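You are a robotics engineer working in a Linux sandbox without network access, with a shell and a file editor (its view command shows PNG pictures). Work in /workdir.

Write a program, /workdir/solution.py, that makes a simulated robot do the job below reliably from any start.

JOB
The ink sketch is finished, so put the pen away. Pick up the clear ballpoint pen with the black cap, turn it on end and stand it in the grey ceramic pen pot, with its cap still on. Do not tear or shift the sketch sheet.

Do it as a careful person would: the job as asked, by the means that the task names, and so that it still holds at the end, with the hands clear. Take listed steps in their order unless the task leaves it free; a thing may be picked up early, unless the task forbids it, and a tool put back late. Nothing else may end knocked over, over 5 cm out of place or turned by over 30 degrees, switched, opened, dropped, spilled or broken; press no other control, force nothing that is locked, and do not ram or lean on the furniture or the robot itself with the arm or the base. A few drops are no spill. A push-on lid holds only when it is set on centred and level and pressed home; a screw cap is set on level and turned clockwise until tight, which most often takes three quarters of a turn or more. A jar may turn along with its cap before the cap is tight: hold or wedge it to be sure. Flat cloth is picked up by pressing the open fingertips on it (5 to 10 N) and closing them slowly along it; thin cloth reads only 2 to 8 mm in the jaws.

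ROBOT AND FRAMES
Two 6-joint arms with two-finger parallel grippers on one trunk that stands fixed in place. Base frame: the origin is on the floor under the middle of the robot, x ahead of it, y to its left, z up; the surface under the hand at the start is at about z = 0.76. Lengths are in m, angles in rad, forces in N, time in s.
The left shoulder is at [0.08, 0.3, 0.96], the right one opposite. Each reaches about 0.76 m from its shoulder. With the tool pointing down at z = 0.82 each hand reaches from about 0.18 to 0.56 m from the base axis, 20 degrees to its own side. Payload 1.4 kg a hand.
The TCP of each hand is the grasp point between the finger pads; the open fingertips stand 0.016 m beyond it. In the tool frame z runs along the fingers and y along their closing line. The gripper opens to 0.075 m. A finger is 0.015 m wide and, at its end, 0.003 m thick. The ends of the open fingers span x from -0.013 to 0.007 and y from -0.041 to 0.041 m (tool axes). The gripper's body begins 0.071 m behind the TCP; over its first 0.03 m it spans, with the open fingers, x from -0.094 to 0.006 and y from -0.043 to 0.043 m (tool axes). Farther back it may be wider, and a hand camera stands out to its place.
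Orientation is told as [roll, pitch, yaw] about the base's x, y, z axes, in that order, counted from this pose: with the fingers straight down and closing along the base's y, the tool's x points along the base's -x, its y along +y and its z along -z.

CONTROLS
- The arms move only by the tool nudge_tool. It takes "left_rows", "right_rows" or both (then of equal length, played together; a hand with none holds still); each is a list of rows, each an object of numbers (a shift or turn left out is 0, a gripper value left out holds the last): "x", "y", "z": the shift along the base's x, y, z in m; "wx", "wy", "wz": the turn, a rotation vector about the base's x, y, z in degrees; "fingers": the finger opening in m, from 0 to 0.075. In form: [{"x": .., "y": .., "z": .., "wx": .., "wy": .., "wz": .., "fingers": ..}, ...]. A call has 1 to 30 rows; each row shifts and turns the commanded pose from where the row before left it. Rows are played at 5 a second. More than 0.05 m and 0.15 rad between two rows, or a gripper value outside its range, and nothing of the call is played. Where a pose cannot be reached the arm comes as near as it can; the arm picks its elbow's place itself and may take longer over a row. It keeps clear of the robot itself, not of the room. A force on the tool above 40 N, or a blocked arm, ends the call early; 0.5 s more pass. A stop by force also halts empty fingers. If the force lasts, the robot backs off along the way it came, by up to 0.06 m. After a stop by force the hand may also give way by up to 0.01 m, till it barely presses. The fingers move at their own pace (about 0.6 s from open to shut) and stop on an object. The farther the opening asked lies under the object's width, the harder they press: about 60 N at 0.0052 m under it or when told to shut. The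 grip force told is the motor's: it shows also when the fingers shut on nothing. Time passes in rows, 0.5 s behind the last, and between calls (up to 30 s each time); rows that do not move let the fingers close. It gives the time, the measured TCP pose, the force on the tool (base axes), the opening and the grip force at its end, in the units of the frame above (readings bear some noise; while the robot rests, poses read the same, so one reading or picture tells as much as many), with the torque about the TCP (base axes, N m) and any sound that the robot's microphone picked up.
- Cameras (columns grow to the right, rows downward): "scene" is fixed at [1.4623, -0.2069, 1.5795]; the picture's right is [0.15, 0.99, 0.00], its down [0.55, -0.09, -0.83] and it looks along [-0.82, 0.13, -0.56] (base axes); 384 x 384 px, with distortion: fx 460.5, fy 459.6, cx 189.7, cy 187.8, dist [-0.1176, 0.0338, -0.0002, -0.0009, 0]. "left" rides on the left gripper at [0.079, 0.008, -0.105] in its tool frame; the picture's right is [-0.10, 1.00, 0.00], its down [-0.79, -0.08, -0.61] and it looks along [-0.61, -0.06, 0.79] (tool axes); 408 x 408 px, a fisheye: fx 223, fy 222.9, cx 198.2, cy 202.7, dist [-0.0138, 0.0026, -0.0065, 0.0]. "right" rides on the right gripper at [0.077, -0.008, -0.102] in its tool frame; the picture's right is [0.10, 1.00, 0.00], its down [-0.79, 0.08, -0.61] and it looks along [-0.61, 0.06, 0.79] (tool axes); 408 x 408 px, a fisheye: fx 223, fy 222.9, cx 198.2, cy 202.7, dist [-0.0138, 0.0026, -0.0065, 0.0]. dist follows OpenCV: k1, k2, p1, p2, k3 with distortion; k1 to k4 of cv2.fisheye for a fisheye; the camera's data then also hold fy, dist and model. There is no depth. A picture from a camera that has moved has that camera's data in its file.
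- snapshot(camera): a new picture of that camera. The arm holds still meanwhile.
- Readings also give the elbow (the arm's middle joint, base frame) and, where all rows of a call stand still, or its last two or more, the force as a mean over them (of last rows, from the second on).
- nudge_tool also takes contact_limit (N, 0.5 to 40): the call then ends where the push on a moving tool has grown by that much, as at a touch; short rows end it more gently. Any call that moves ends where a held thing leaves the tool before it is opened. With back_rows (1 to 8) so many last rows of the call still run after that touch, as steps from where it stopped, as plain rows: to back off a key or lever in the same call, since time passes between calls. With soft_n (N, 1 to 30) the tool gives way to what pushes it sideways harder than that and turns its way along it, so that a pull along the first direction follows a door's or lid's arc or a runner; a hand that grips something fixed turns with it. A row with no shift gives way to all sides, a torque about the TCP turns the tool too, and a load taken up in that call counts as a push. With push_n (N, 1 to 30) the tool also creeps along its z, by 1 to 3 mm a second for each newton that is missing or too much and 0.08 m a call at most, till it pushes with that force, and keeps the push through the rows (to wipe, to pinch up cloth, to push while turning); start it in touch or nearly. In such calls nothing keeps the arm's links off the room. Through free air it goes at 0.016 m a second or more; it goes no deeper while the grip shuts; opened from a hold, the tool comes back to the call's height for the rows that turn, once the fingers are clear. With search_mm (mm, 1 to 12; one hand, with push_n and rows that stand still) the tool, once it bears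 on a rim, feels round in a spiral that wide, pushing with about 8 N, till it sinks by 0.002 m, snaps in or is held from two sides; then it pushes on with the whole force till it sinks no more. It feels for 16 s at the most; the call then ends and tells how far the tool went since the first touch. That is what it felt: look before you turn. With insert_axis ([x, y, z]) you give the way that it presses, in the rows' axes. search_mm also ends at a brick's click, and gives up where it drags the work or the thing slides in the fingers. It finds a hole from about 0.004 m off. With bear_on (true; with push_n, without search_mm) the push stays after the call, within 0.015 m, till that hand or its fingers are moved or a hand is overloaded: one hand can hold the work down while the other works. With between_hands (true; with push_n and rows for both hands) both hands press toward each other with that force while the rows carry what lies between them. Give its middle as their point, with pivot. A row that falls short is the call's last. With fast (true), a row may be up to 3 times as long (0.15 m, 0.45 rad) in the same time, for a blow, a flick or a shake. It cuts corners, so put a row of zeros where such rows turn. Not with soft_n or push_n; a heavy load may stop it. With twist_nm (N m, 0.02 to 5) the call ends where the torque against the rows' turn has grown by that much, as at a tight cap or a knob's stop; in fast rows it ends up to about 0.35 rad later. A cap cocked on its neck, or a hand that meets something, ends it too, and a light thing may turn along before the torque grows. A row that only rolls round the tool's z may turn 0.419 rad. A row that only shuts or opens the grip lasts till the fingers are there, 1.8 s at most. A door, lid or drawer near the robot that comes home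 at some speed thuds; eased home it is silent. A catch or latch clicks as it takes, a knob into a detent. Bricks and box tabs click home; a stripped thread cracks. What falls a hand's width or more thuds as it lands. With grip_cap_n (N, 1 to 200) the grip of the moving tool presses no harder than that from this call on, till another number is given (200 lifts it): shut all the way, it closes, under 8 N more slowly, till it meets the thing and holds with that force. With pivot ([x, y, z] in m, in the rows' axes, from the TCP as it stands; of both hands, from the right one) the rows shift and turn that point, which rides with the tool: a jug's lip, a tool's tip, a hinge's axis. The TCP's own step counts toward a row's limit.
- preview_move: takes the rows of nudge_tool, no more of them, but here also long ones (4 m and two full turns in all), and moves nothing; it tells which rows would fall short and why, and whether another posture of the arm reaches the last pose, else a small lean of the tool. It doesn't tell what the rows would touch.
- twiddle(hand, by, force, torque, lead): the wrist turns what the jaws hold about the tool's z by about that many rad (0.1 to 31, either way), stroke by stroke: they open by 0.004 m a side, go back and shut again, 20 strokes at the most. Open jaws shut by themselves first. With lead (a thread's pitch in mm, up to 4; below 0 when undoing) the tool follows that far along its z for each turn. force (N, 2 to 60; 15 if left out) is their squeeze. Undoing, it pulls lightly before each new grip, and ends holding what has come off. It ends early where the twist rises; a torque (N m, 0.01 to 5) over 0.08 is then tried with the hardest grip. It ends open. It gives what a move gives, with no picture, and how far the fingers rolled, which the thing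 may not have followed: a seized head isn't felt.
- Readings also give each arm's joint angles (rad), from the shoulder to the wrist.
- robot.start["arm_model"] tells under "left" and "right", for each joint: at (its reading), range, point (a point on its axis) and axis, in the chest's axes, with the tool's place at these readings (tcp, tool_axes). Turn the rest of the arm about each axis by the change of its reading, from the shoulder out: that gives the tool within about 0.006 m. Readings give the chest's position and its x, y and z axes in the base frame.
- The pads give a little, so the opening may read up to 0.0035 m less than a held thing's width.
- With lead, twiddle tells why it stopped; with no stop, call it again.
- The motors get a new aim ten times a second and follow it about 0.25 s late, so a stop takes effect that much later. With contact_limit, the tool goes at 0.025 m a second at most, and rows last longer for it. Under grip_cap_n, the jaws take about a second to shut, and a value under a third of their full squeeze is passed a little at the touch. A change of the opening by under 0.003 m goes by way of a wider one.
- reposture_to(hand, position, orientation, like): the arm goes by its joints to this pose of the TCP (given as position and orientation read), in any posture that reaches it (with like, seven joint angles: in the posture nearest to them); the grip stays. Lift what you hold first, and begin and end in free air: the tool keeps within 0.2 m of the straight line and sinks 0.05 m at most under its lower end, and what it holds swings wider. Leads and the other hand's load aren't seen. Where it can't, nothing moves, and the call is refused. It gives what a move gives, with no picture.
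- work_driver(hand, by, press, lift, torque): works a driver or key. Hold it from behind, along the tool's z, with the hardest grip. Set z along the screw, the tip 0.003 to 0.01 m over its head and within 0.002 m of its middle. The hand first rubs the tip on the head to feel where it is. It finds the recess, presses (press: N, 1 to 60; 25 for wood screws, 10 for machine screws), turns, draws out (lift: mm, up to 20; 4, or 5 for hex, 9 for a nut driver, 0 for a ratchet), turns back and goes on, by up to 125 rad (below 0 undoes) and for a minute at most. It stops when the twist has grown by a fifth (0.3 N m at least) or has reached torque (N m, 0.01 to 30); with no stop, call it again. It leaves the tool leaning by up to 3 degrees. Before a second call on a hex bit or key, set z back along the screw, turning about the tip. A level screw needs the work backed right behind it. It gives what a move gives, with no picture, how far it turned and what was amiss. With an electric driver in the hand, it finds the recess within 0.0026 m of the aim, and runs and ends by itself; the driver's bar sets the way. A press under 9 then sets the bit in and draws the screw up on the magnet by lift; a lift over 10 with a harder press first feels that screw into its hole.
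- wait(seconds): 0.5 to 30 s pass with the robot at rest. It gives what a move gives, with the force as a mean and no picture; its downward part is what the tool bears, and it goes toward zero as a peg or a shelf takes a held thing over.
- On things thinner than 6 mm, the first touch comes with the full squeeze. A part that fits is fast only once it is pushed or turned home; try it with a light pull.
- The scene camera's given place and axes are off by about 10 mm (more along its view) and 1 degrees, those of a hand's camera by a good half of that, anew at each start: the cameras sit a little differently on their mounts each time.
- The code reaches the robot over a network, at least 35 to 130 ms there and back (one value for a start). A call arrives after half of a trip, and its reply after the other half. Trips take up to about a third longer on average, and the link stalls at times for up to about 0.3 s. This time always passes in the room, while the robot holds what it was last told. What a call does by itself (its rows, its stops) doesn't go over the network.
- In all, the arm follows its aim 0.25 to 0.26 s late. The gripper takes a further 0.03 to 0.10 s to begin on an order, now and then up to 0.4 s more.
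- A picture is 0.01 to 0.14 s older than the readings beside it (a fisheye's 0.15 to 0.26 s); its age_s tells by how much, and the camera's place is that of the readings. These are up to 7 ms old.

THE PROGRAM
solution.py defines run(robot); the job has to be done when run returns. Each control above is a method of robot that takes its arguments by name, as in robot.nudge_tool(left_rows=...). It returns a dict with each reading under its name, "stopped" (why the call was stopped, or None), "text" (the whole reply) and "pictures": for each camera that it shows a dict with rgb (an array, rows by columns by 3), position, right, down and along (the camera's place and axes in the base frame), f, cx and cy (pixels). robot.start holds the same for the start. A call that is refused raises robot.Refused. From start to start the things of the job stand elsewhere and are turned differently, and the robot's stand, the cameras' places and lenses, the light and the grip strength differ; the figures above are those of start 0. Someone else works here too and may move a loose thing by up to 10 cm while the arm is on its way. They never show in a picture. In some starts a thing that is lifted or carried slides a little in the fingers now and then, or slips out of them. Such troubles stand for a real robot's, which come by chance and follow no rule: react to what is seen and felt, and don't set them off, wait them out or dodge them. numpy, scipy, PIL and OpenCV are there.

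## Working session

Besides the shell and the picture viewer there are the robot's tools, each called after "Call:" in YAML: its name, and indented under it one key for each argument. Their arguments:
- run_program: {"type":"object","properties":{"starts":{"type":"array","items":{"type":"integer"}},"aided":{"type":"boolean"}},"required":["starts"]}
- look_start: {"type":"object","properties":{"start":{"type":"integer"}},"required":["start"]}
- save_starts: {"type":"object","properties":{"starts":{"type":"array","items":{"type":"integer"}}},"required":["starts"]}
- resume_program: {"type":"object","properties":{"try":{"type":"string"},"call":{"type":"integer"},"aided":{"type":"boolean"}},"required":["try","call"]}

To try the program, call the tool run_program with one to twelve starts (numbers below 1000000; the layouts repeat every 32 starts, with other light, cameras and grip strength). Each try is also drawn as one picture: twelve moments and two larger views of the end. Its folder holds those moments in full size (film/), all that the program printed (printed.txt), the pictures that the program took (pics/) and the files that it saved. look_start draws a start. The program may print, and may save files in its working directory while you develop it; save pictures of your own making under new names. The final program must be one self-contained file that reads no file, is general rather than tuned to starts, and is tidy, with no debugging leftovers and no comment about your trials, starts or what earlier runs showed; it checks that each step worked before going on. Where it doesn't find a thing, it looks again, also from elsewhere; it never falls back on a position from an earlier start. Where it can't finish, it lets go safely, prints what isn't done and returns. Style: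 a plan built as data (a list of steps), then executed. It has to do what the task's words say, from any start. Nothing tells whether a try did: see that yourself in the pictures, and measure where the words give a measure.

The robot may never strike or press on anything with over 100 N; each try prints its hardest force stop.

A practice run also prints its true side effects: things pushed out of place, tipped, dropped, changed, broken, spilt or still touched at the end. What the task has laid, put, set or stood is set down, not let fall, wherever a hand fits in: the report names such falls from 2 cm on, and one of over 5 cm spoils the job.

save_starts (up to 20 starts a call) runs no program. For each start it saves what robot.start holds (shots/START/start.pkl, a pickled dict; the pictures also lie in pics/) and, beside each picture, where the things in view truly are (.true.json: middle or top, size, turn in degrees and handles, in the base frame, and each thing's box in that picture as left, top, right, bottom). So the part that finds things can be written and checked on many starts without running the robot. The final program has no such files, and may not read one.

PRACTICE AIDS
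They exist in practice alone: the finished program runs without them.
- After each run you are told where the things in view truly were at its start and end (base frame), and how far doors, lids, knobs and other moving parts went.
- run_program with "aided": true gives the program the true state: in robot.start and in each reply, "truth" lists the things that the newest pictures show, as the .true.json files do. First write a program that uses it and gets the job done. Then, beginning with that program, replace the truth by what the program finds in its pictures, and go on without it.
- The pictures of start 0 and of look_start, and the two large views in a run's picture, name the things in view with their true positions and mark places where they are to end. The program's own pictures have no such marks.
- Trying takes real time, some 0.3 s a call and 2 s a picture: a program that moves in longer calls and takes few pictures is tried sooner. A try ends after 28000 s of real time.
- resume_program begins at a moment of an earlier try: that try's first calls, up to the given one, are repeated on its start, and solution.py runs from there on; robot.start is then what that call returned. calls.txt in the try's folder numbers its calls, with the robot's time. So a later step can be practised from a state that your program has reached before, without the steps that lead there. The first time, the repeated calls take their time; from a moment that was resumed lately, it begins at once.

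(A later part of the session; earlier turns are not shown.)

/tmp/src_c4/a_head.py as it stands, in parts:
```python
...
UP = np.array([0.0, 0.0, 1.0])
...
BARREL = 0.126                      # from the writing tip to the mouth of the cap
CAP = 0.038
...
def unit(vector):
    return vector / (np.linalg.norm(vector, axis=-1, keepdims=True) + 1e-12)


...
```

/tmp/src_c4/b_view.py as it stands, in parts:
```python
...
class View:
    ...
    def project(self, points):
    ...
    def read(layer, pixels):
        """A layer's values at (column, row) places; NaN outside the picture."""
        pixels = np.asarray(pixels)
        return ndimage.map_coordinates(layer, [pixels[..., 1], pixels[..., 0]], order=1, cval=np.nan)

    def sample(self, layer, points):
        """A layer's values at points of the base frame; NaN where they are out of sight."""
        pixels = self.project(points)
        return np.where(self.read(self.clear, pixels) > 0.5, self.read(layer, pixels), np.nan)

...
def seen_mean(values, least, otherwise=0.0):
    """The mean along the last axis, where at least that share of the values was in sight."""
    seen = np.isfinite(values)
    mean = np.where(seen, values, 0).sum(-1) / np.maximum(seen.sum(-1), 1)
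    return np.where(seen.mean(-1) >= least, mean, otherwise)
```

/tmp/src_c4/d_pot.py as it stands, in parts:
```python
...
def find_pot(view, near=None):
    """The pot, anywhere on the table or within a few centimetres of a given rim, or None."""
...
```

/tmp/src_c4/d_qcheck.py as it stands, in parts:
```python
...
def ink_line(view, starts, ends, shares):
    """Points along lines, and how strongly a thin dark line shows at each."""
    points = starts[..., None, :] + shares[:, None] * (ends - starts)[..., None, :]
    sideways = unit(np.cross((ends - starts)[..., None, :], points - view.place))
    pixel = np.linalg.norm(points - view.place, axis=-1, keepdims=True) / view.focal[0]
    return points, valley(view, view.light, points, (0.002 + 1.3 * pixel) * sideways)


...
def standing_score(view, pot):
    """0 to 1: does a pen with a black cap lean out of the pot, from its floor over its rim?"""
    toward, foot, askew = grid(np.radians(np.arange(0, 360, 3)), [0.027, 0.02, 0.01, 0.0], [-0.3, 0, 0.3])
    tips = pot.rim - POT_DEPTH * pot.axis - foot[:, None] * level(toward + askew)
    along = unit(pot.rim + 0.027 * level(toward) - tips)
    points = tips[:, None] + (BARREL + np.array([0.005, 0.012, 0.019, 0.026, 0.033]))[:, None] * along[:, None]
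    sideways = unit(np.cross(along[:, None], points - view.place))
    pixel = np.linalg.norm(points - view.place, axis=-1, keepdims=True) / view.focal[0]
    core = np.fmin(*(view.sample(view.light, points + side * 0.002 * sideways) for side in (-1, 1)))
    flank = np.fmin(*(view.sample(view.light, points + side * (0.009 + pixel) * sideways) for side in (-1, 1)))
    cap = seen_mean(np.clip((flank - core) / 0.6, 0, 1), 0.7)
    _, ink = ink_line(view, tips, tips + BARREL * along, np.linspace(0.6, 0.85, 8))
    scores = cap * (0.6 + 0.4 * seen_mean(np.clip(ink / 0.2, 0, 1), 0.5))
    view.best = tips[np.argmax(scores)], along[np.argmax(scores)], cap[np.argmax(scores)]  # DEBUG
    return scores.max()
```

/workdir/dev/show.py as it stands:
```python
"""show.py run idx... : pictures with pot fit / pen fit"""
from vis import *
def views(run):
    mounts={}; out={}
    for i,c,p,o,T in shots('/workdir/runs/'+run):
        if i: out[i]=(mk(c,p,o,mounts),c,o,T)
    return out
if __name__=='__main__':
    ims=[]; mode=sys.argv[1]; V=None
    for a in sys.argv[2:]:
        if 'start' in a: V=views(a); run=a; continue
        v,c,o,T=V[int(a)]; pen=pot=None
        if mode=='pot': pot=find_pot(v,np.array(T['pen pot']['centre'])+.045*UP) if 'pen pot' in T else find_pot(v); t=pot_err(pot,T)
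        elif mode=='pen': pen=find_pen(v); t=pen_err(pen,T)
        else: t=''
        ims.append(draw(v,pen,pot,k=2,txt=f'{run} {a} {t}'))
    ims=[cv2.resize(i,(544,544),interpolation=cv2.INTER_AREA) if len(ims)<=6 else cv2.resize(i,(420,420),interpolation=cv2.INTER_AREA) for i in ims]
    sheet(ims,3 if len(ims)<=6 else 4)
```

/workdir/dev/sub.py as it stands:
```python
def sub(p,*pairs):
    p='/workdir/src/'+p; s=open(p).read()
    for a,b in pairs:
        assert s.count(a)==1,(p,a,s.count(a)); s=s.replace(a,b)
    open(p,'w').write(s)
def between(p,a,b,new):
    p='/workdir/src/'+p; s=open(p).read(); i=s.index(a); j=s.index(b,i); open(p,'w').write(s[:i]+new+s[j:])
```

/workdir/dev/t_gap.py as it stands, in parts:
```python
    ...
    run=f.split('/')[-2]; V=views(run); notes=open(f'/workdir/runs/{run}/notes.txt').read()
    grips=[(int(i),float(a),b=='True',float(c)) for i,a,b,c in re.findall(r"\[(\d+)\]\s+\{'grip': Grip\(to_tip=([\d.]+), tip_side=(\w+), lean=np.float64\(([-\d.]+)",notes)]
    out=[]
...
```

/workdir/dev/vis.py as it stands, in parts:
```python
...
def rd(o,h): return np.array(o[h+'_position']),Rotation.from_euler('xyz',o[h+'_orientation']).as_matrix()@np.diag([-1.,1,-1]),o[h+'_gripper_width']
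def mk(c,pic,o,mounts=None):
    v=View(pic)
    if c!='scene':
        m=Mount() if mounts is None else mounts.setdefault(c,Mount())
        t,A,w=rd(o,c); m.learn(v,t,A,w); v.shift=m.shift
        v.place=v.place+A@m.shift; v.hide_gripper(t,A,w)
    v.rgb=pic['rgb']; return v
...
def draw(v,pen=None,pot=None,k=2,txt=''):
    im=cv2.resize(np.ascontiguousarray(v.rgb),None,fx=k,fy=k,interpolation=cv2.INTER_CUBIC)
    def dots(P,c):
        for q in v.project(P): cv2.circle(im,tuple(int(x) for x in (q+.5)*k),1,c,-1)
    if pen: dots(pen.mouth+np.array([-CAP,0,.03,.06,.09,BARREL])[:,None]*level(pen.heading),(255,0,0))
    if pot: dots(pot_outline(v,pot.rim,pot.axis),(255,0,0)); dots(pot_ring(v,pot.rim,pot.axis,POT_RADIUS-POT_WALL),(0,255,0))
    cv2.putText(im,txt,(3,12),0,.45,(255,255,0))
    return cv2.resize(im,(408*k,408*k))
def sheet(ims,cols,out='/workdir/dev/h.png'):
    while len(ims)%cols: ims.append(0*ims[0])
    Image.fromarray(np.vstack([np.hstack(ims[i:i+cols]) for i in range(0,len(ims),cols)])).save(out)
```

View /workdir/runs/023_start17/film.png

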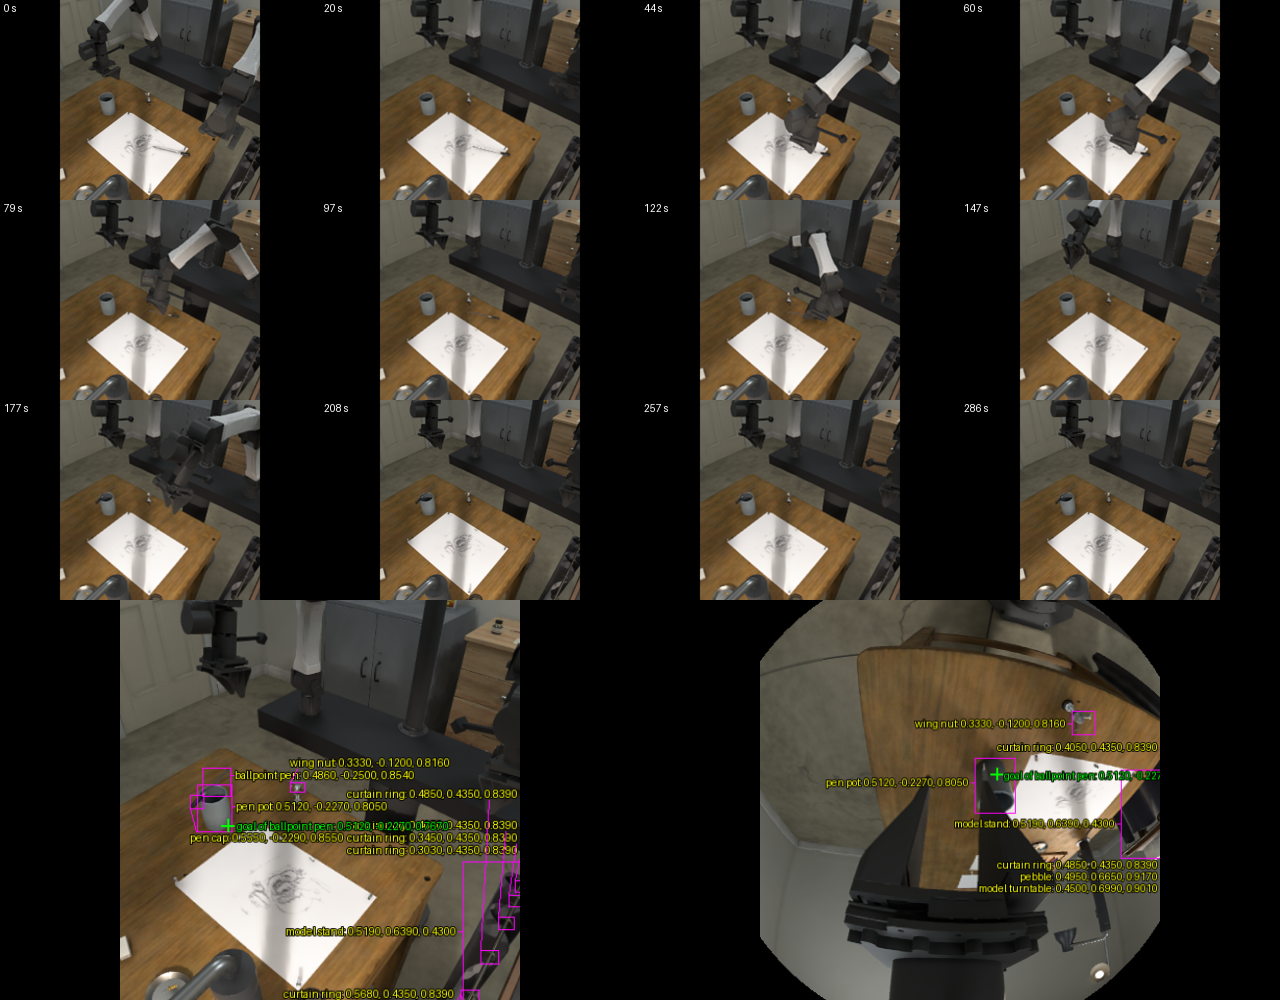

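```bash
cd /workdir/runs && for f in 01[2-8]_*/notes.txt 02*/notes.txt; do s=$(grep standing $f | sed 's/.*standing //; s/np.float64//; s/[()]//g' | awk '{printf "%s ",$NF}'); echo "${f%/*}: $s"; done | awk 'NF>1' | awk '{ if (NF>2 || $2<0.9) print; else n++ } END {print n, "runs with one look >=0.9"}' | cut -c1-200; cat ../dev/t_stand.py
```

```text
012_start13: 0.82 
012_start14: 0.82 
012_start15: 0.8 
012_start16: 0.71 
012_start17: 0.8 
012_start18: 0.65 
012_start19: 0.78 
012_start3: 0.69 
012_start7: 0.76 
015_start1033: 0.84 
015_start14: 0.79 
015_start20: 0.76 
015_start20052: 0.78 
015_start21: 0.73 
015_start22: 0.75 
015_start23: 0.68 
015_start5: 0.79 
016_start20: 0.7 
016_start2034: 0.73 
016_start21: 0.77 
016_start23: 0.64 
016_start3011: 0.79 
016_start4004: 0.73 
016_start5: 0.75 
016_start5002: 0.78 
017_start13: 0.26 0.03 0.45 0.33 None 0.37 0.25 0.01 0.36 0.44 0.4 
017_start14: 0.66 
017_start15: 0.73 
017_start16: 0.81 
017_start17: 0.65 
017_start20: 0.76 
017_start3: 0.72 
017_start7: 0.71 
018_start64000: 0.75 
018_start64033: 0.84 
018_start64066: 0.78 
018_start64102: 0.83 
018_start64136: 0.75 
018_start64169: 0.72 
018_start64203: 0.73 
018_start64236: 0.83 
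018_start64269: 0.76 
018_start64307: 0.76 
022_start128198: 0.82 
022_start128462: 0.67 
022_start160020: 0.81 
022_start160165: 0.79 
022_start19: 0.84 
022_start96132: 0.75 
023_start11: 0.05 0.23 0.02 0.01 0.18 0.02 0.02 0.13 0.02 0.01 0.12 0.01 0.01 0.13 0.02 0.01 0.12 0.02 0.03 0.13 0.02 0.01 0.13 0.02 0.01 0.14 0.02 
023_start13: 0.16 0.03 None None 0.26 0.03 
023_start15: 0.25 0.01 0.25 0.0 0.25 0.0 0.25 0.0 0.25 0.0 0.26 0.0 0.27 0.0 0.26 0.0 0.27 0.0 
023_start17: 0.16 0.54 0.01 0.16 0.57 
023_start21: 0.8 
023_start23: 0.7 
023_start9: 0.7 
 runs with one look >=0.9
from show import *
ims=[]
for run in sys.argv[1:]:
    V=views(run)
    for i,(v,c,o,T) in V.items():
        if not all(k in T for k in('pen pot','ballpoint pen')): continue
        if c!='scene' and rd(o,c)[2]<0.02: continue
        inside=T['ballpoint pen']['centre'][2]>0.8
        if not inside and i>8: continue
        pot=find_pot(v)
        if pot is None: print(run,i,'no pot'); continue
        s=standing_score(v,pot); print(run,i,c,inside,'pot %.2f'%pot.score,'score %.2f cap %.2f'%(s,v.best[2]))
        if inside:
            im=draw(v,None,pot,txt='%s %d %.2f'%(run,i,s))
            for q in v.project(v.best[0]+np.array([.09,.11,.126,.164])[:,None]*v.best[1]): cv2.circle(im,tuple(int(x) for x in (q+.5)*2),2,(255,0,255),-1)
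            ims.append(im[:560,130:690][::1,::1]); ims[-1]=cv2.resize(ims[-1],(340,340),interpolation=cv2.INTER_AREA)
sheet(ims[:20],5)
```

```bash
cd /workdir/dev && python show.py pot 023_start17 171 173 143 023_start9 $(grep standing ../runs/023_start9/notes.txt | head -1 | sed 's/^\[\([0-9]*\)\].*/\1/') 023_start21 $(grep standing ../runs/023_start21/notes.txt | head -1 | sed 's/^\[\([0-9]*\)\].*/\1/') 023_start23 $(grep standing ../runs/023_start23/notes.txt | head -1 | sed 's/^\[\([0-9]*\)\].*/\1/')
```

```text
(no output)
```

View /workdir/dev/h.png

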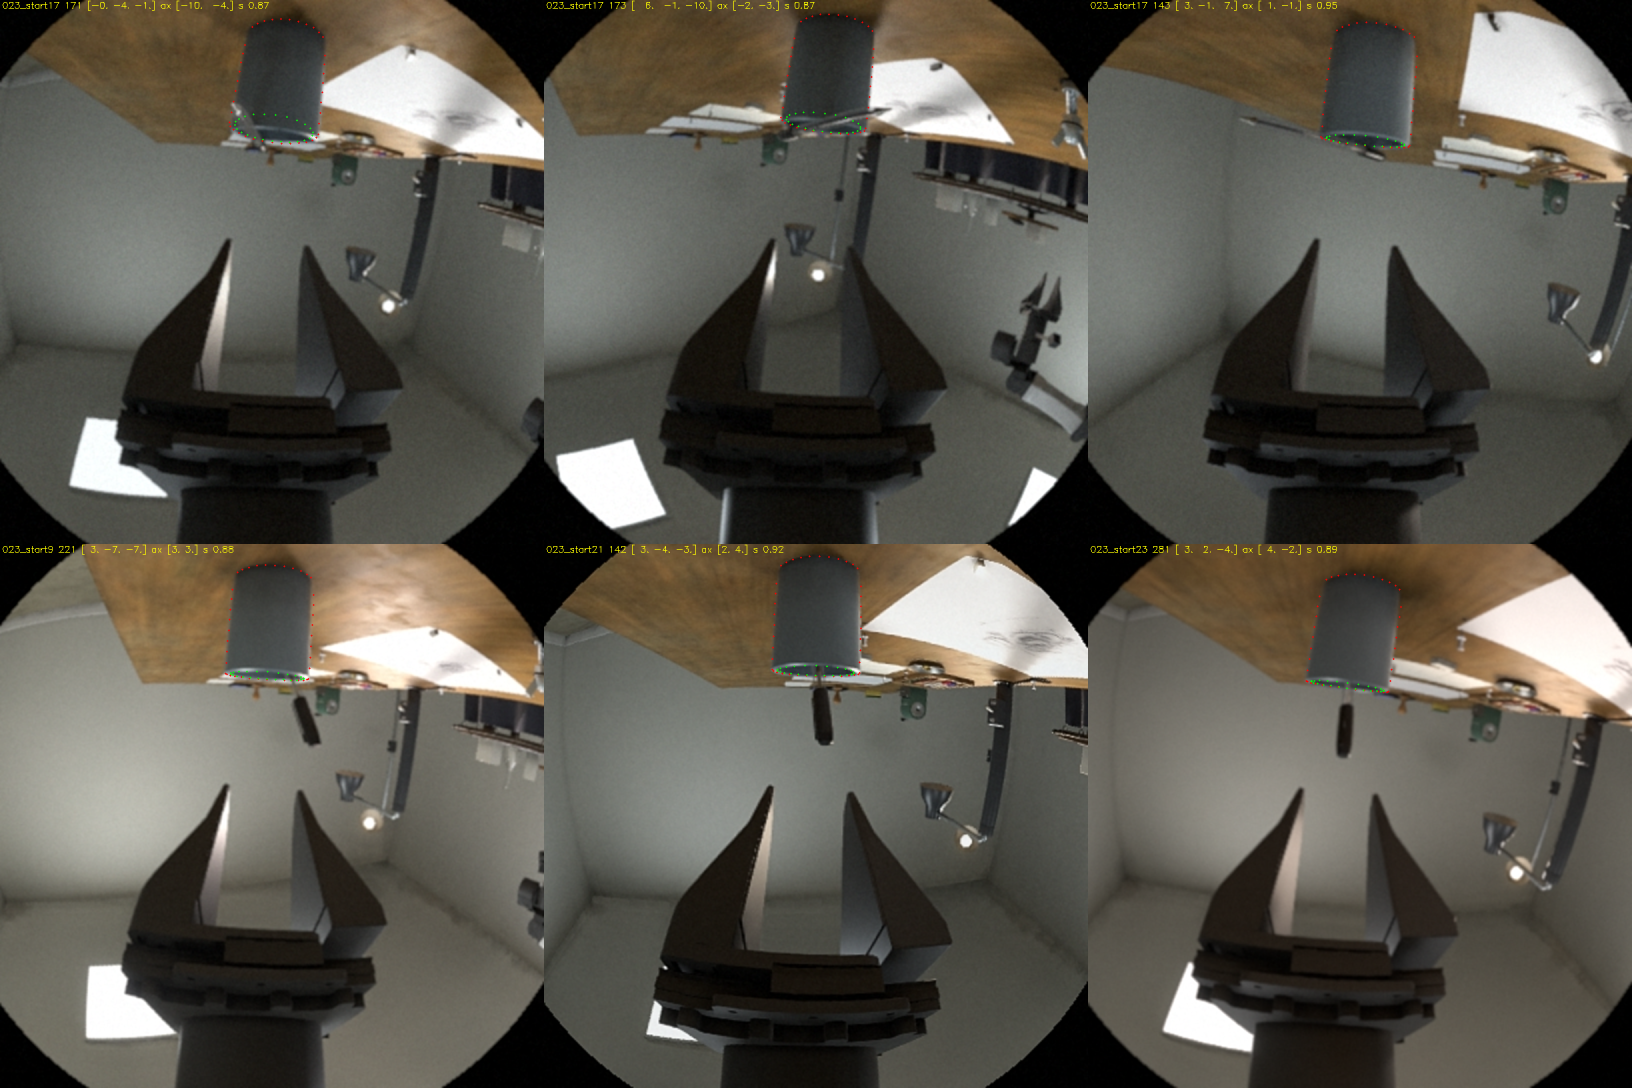

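```bash
cd /workdir/dev && cat > /tmp/p7.py <<'E'
import sys; sys.path.insert(0,'/workdir/dev')
from sub import *
between('d_qcheck.py','    _, ink = ink_line(view, tips, tips + BARREL * along','\n\n\n','XXX') if False else None
s=open('/workdir/src/d_qcheck.py').read()
i=s.index('    _, ink = ink_line(view, tips, tips + BARREL * along'); j=s.index('    return scores.max()')
s=s[:i]+'''    beyond = view.sample(view.light, tips[:, None] + (BARREL + CAP + np.array([[0.012], [0.02]])) * along[:, None])
    short = seen_mean(np.clip((beyond - seen_mean(core, 0.1)[:, None]) / 0.6, 0, 1), 0.5)
    return (cap * short).max()'''+s[j+len('    return scores.max()'):]
open('/workdir/src/d_qcheck.py','w').write(s)
E
python /tmp/p7.py; cat > t_stand2.py <<'E'
from show import *
import re
from multiprocessing import Pool
def one(run):
    notes=open(f'/workdir/runs/{run}/notes.txt').read()
    idx=[int(i) for i in re.findall(r'\[(\d+)\]\s+standing \(',notes)]
    if not idx: return []
    L=pickle.load(open(f'/workdir/runs/{run}/log.pkl','rb')); R=[]
    ok=run not in('017_start13','023_start11','023_start13','023_start15','023_start17')
    mounts={}
    for i,(n,k,o) in enumerate(L):
        if n!='snapshot': continue
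        c=k['camera']
        if i not in idx and (c=='scene' or (c in mounts and mounts[c].count>=6)): continue
        v=mk(c,o['pictures'][c],o,mounts)
        if i in idx[:9]:
            t,A,w=rd(o,c); pot=find_pot(v,near=(t+0.122*unit(A[:,2]*[1,1,0]))*[1,1,0]+[0,0,.85]) or find_pot(v)
            R.append((ok,round(float(standing_score(v,pot)),2) if pot else None,run,i))
    return R
if __name__=='__main__':
    runs=[f.split('/')[-2] for pat in sys.argv[1:] for f in sorted(glob.glob(f'/workdir/runs/{pat}*/log.pkl'))]
    R=[r for X in Pool(2).map(one,runs) for r in X]
    print('no pot',[r for r in R if r[1] is None]); R=[r for r in R if r[1] is not None]
    print('true',sum(r[0] for r in R),sorted(r[1:] for r in R if r[0])[:8]); print('false',sum(not r[0] for r in R),sorted((r[1:] for r in R if not r[0]),reverse=True)[:8])
E
python t_stand2.py 012 015 016 017 018 022 023
```

```text
multiprocessing.pool.RemoteTraceback: 
"""
Traceback (most recent call last):
  File "/workdir/dev/t_stand2.py", line 15, in one
    v=mk(c,o['pictures'][c],o,mounts)
  File "/workdir/dev/vis.py", line 14, in mk
    t,A,w=rd(o,c); m.learn(v,t,A,w); v.shift=m.shift
          ~~^^^^^
  File "/workdir/dev/vis.py", line 9, in rd
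    def rd(o,h): return np.array(o[h+'_position']),Rotation.from_euler('xyz',o[h+'_orientation']).as_matrix()@np.diag([-1.,1,-1]),o[h+'_gripper_width']
                                 ~^^^^^^^^^^^^^^^
KeyError: 'right_position'
"""

The above exception was the direct cause of the following exception:

Traceback (most recent call last):
  File "/workdir/dev/t_stand2.py", line 22, in <module>
    R=[r for X in Pool(2).map(one,runs) for r in X]
                  ~~~~~~~~~~~^^^^^^^^^^
KeyError: 'right_position'
```

```bash
cd /workdir/dev && cat data.py; python - <<'E'
s=open('t_stand2.py').read()
s=s.replace("        if n!='snapshot': continue\n","        if n!='snapshot': last=o; continue\n        o={**last,**o}\n")
open('t_stand2.py','w').write(s)
E
python t_stand2.py 012 015 016 017 018 022 023
```

```text
import pickle,glob,os,json,numpy as np
def shots(path):
    """(index, camera, picture, readings, truth) for every picture of a logged try"""
    L=pickle.load(open(path+'/log.pkl','rb')); last=None; out=[]
    for i,(n,k,o) in enumerate(L):
        if 'left_position' in o: last=o
        for c,p in o.get('pictures',{}).items():
            out.append((i,c,p,last,{t['name']:t for t in o.get('truth',[])}))
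    return out
no pot [(False, None, '017_start13', 276), (False, None, '017_start13', 278), (False, None, '017_start13', 309), (False, None, '017_start13', 311), (False, None, '017_start13', 313), (False, None, '017_start13', 342), (False, None, '017_start13', 344)]
true 51 [(0.87, '012_start18', 154), (0.94, '017_start14', 158), (1.0, '012_start13', 155), (1.0, '012_start14', 148), (1.0, '012_start15', 152), (1.0, '012_start16', 153), (1.0, '012_start17', 156), (1.0, '012_start19', 162)]
false 29 [(0.94, '023_start17', 141), (0.93, '023_start17', 173), (0.28, '017_start13', 221), (0.27, '023_start15', 197), (0.26, '023_start13', 256), (0.23, '023_start15', 257), (0.19, '023_start15', 227), (0.19, '023_start13', 162)]
```

```bash
cd /workdir/dev && python - <<'E'
import sys; sys.path.insert(0,'/workdir/dev')
from sub import *
sub('d_qcheck.py',("    return (cap * short).max()","    view.best = tips[np.argmax(cap * short)], along[np.argmax(cap * short)], core[np.argmax(cap * short)], flank[np.argmax(cap * short)]  # DEBUG\n    return (cap * short).max()"))
E
cat > t_stand3.py <<'E'
from show import *
ims=[]
for a in sys.argv[1:]:
    if 'start' in a: V=views(a); continue
    v,c,o,T=V[int(a)]; t,A,w=rd(o,c); pot=find_pot(v,near=(t+0.122*unit(A[:,2]*[1,1,0]))*[1,1,0]+[0,0,.85]) or find_pot(v)
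    s=standing_score(v,pot); im=draw(v,None,pot,k=3)
    for q in v.project(v.best[0]+np.array([.09,.11,.126,.145,.164])[:,None]*v.best[1]): cv2.circle(im,tuple(int(x) for x in (q+.5)*3),2,(255,0,255),-1)
    print(a,'%.2f'%s,np.exp(v.best[2]).round(),np.exp(v.best[3]).round(),np.exp(v.sample(v.light,pot.rim-0.04*UP)))
    ims.append(im[:544,350:894])
sheet(ims,3)
E
python t_stand3.py 023_start17 141 173 012_start18 154 017_start14 158 023_start9 221 023_start23 281
```

```text
Traceback (most recent call last):
  File "/workdir/dev/t_stand3.py", line 8, in <module>
    print(a,'%.2f'%s,np.exp(v.best[2]).round(),np.exp(v.best[3]).round(),np.exp(v.sample(v.light,pot.rim-0.04*UP)))
                                                                                ~~~~~~~~^^^^^^^^^^^^^^^^^^^^^^^^^
  File "src", line 113, in sample
  File "src", line 108, in read
RuntimeError: input and output rank must be > 0
```

View /workdir/dev/h.png

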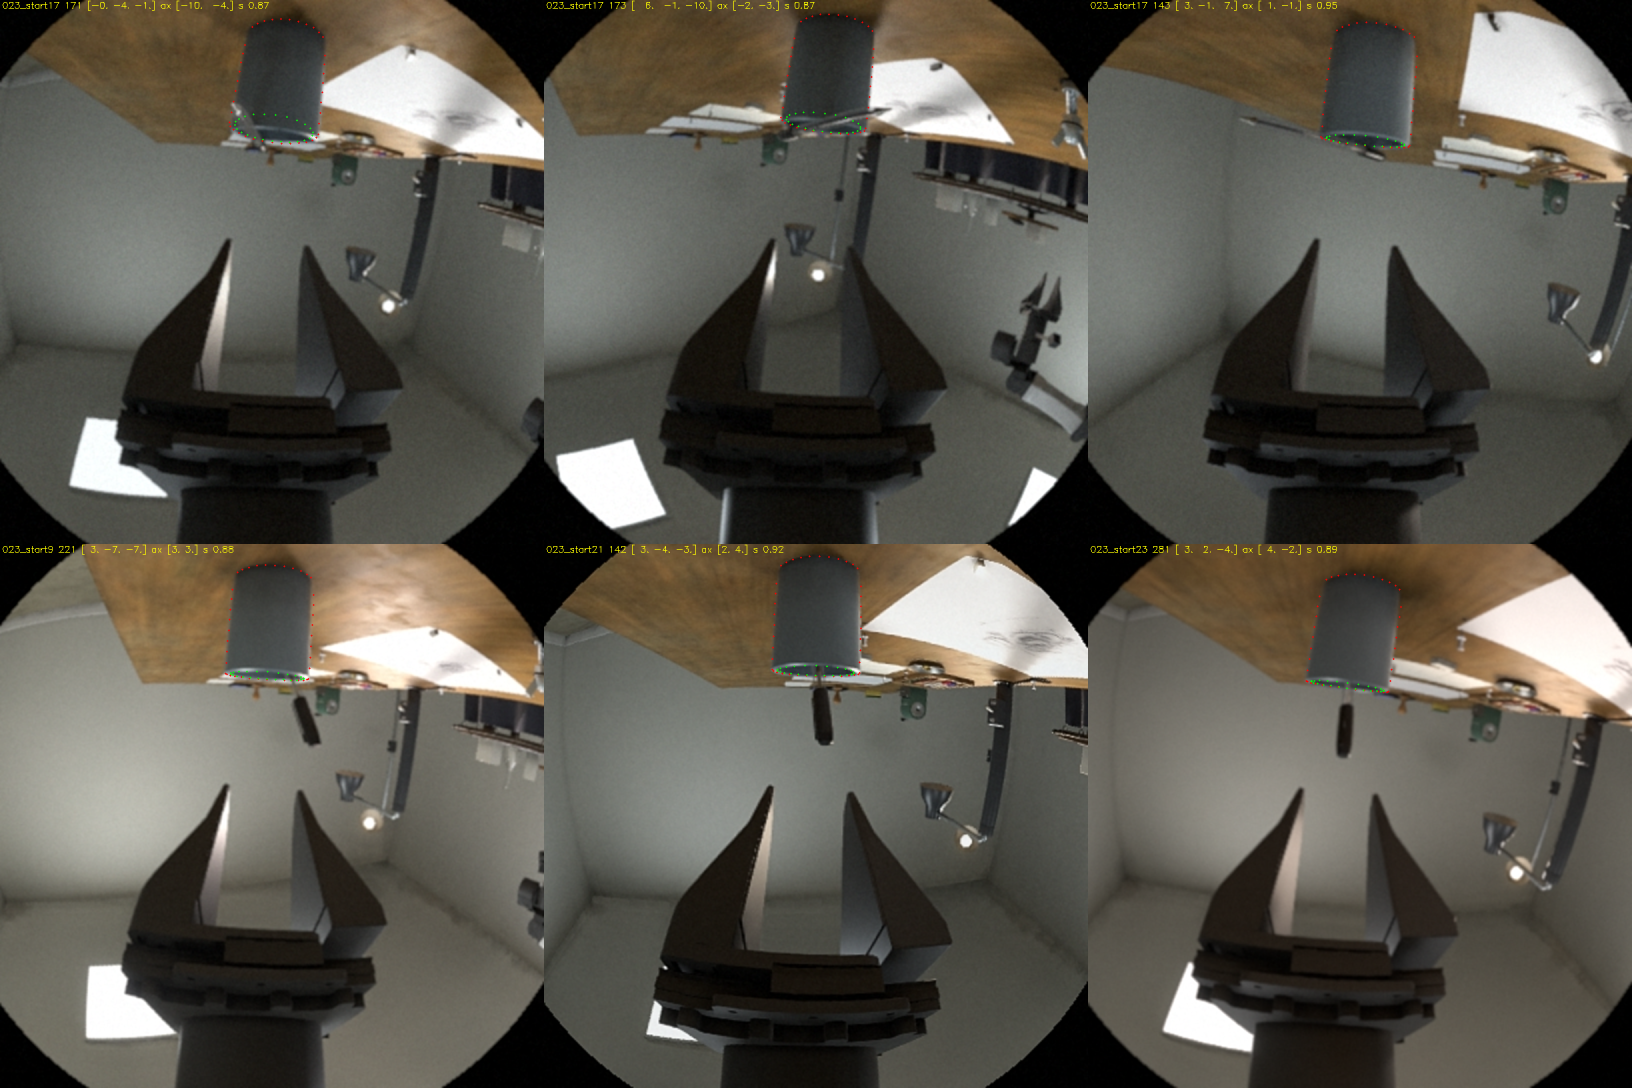

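```bash
cd /workdir/dev && sed -i 's/v.sample(v.light,pot.rim-0.04\*UP)/v.sample(v.light,(pot.rim-0.04*UP)[None])/' t_stand3.py && python t_stand3.py 023_start17 141 173 012_start18 154 017_start14 158 023_start9 221 023_start23 281
```

```text
141 0.94 [40. 40. 42. 43. 43.] [63. 87. 83. 84. 75.] [51.5056]
173 0.93 [38. 41. 42. 43. 44.] [67. 89. 85. 78. 68.] [53.7813]
154 0.87 [31. 28. 28. 27. 36.] [60. 43. 41. 66. 94.] [55.9263]
158 0.94 [34. 34. 32. 31. 52.] [ 61.  52.  66.  76. 109.] [67.0545]
221 1.00 [37. 38. 36. 34. 37.] [119. 119. 105. 106.  98.] [82.2693]
281 1.00 [27. 30. 27. 29. 28.] [118. 114. 109. 107. 108.] [73.611]
```

View /workdir/dev/h.png

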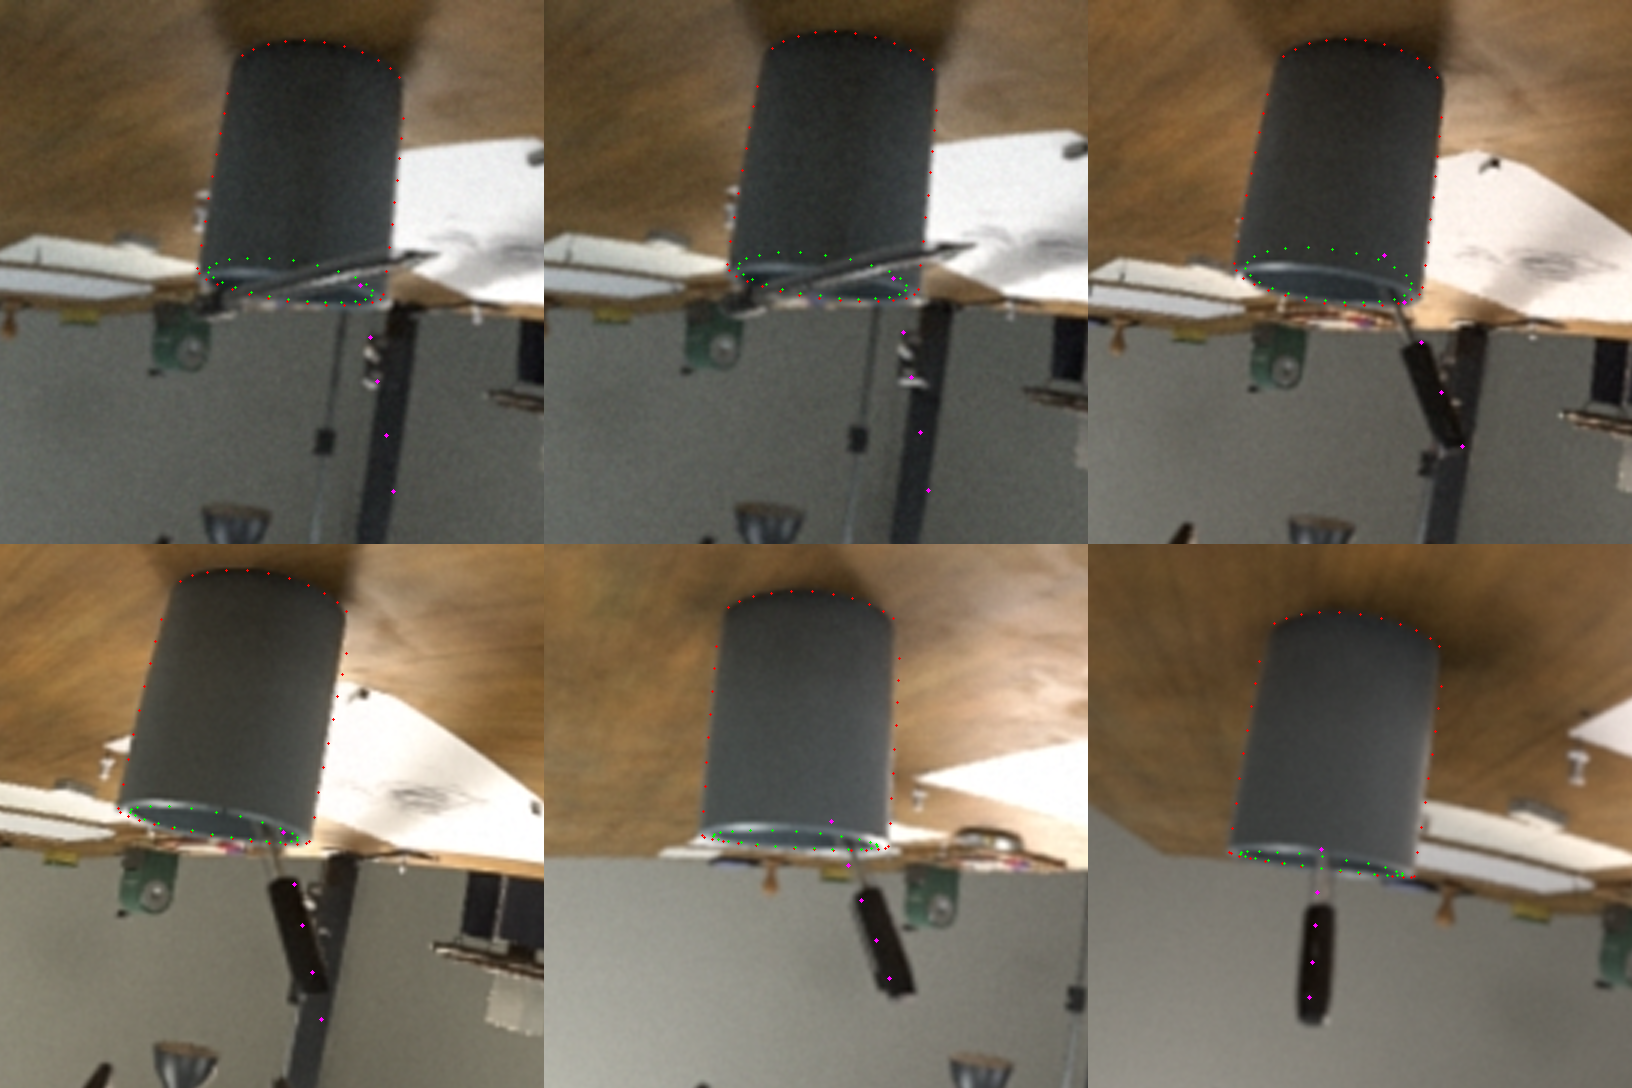

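```bash
cd /workdir/dev && python - <<'E'
import sys; sys.path.insert(0,'/workdir/dev')
s=open('/workdir/src/d_qcheck.py').read()
i=s.index('    beyond = view.sample(view.light, tips[:, None] + (BARREL + CAP')
s=s[:i]+'''    band = (tips + (BARREL + CAP + 0.016) * along)[:, None] + np.linspace(-0.016, 0.016, 9)[:, None] * sideways[:, -1:]
    short = np.clip((view.sample(view.light, band).min(-1) - seen_mean(core, 0.1)) / 0.5, 0, 1)
    return np.nan_to_num(cap * short).max()


'''
open('/workdir/src/d_qcheck.py','w').write(s)
E
tail -22 ../src/d_qcheck.py; python t_stand2.py 012 015 016 017 018 022 023 | tail -2
```

```text
    near_wall = ~far & (radius > POT_RADIUS + POT_WALL)
    inside, before = (np.median(np.nan_to_num(ink[part])) if part.any() else 0.0 for part in (opening, near_wall))
    print(f"  enters: inside {inside:.2f} ({opening.sum()}) before {before:.2f} ({near_wall.sum()}) off {at_tip[best]:.4f}")  # DEBUG
    return inside > 0.12 and before < 0.4 * inside


def standing_score(view, pot):
    """0 to 1: does a pen with a black cap lean out of the pot, from its floor over its rim?"""
    toward, foot, askew = grid(np.radians(np.arange(0, 360, 3)), [0.027, 0.02, 0.01, 0.0], [-0.3, 0, 0.3])
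    tips = pot.rim - POT_DEPTH * pot.axis - foot[:, None] * level(toward + askew)
    along = unit(pot.rim + 0.027 * level(toward) - tips)
    points = tips[:, None] + (BARREL + np.array([0.005, 0.012, 0.019, 0.026, 0.033]))[:, None] * along[:, None]
    sideways = unit(np.cross(along[:, None], points - view.place))
    pixel = np.linalg.norm(points - view.place, axis=-1, keepdims=True) / view.focal[0]
    core = np.fmin(*(view.sample(view.light, points + side * 0.002 * sideways) for side in (-1, 1)))
    flank = np.fmin(*(view.sample(view.light, points + side * (0.009 + pixel) * sideways) for side in (-1, 1)))
    cap = seen_mean(np.clip((flank - core) / 0.6, 0, 1), 0.7)
    band = (tips + (BARREL + CAP + 0.016) * along)[:, None] + np.linspace(-0.016, 0.016, 9)[:, None] * sideways[:, -1:]
    short = np.clip((view.sample(view.light, band).min(-1) - seen_mean(core, 0.1)) / 0.5, 0, 1)
    return np.nan_to_num(cap * short).max()


true 51 [(0.83, '012_start18', 154), (0.91, '017_start14', 158), (1.0, '012_start13', 155), (1.0, '012_start14', 148), (1.0, '012_start15', 152), (1.0, '012_start16', 153), (1.0, '012_start17', 156), (1.0, '012_start19', 162)]
false 29 [(0.51, '023_start17', 141), (0.46, '023_start17', 173), (0.28, '017_start13', 221), (0.27, '023_start15', 197), (0.27, '023_start13', 256), (0.23, '023_start15', 257), (0.19, '023_start13', 162), (0.18, '023_start15', 167)]
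```

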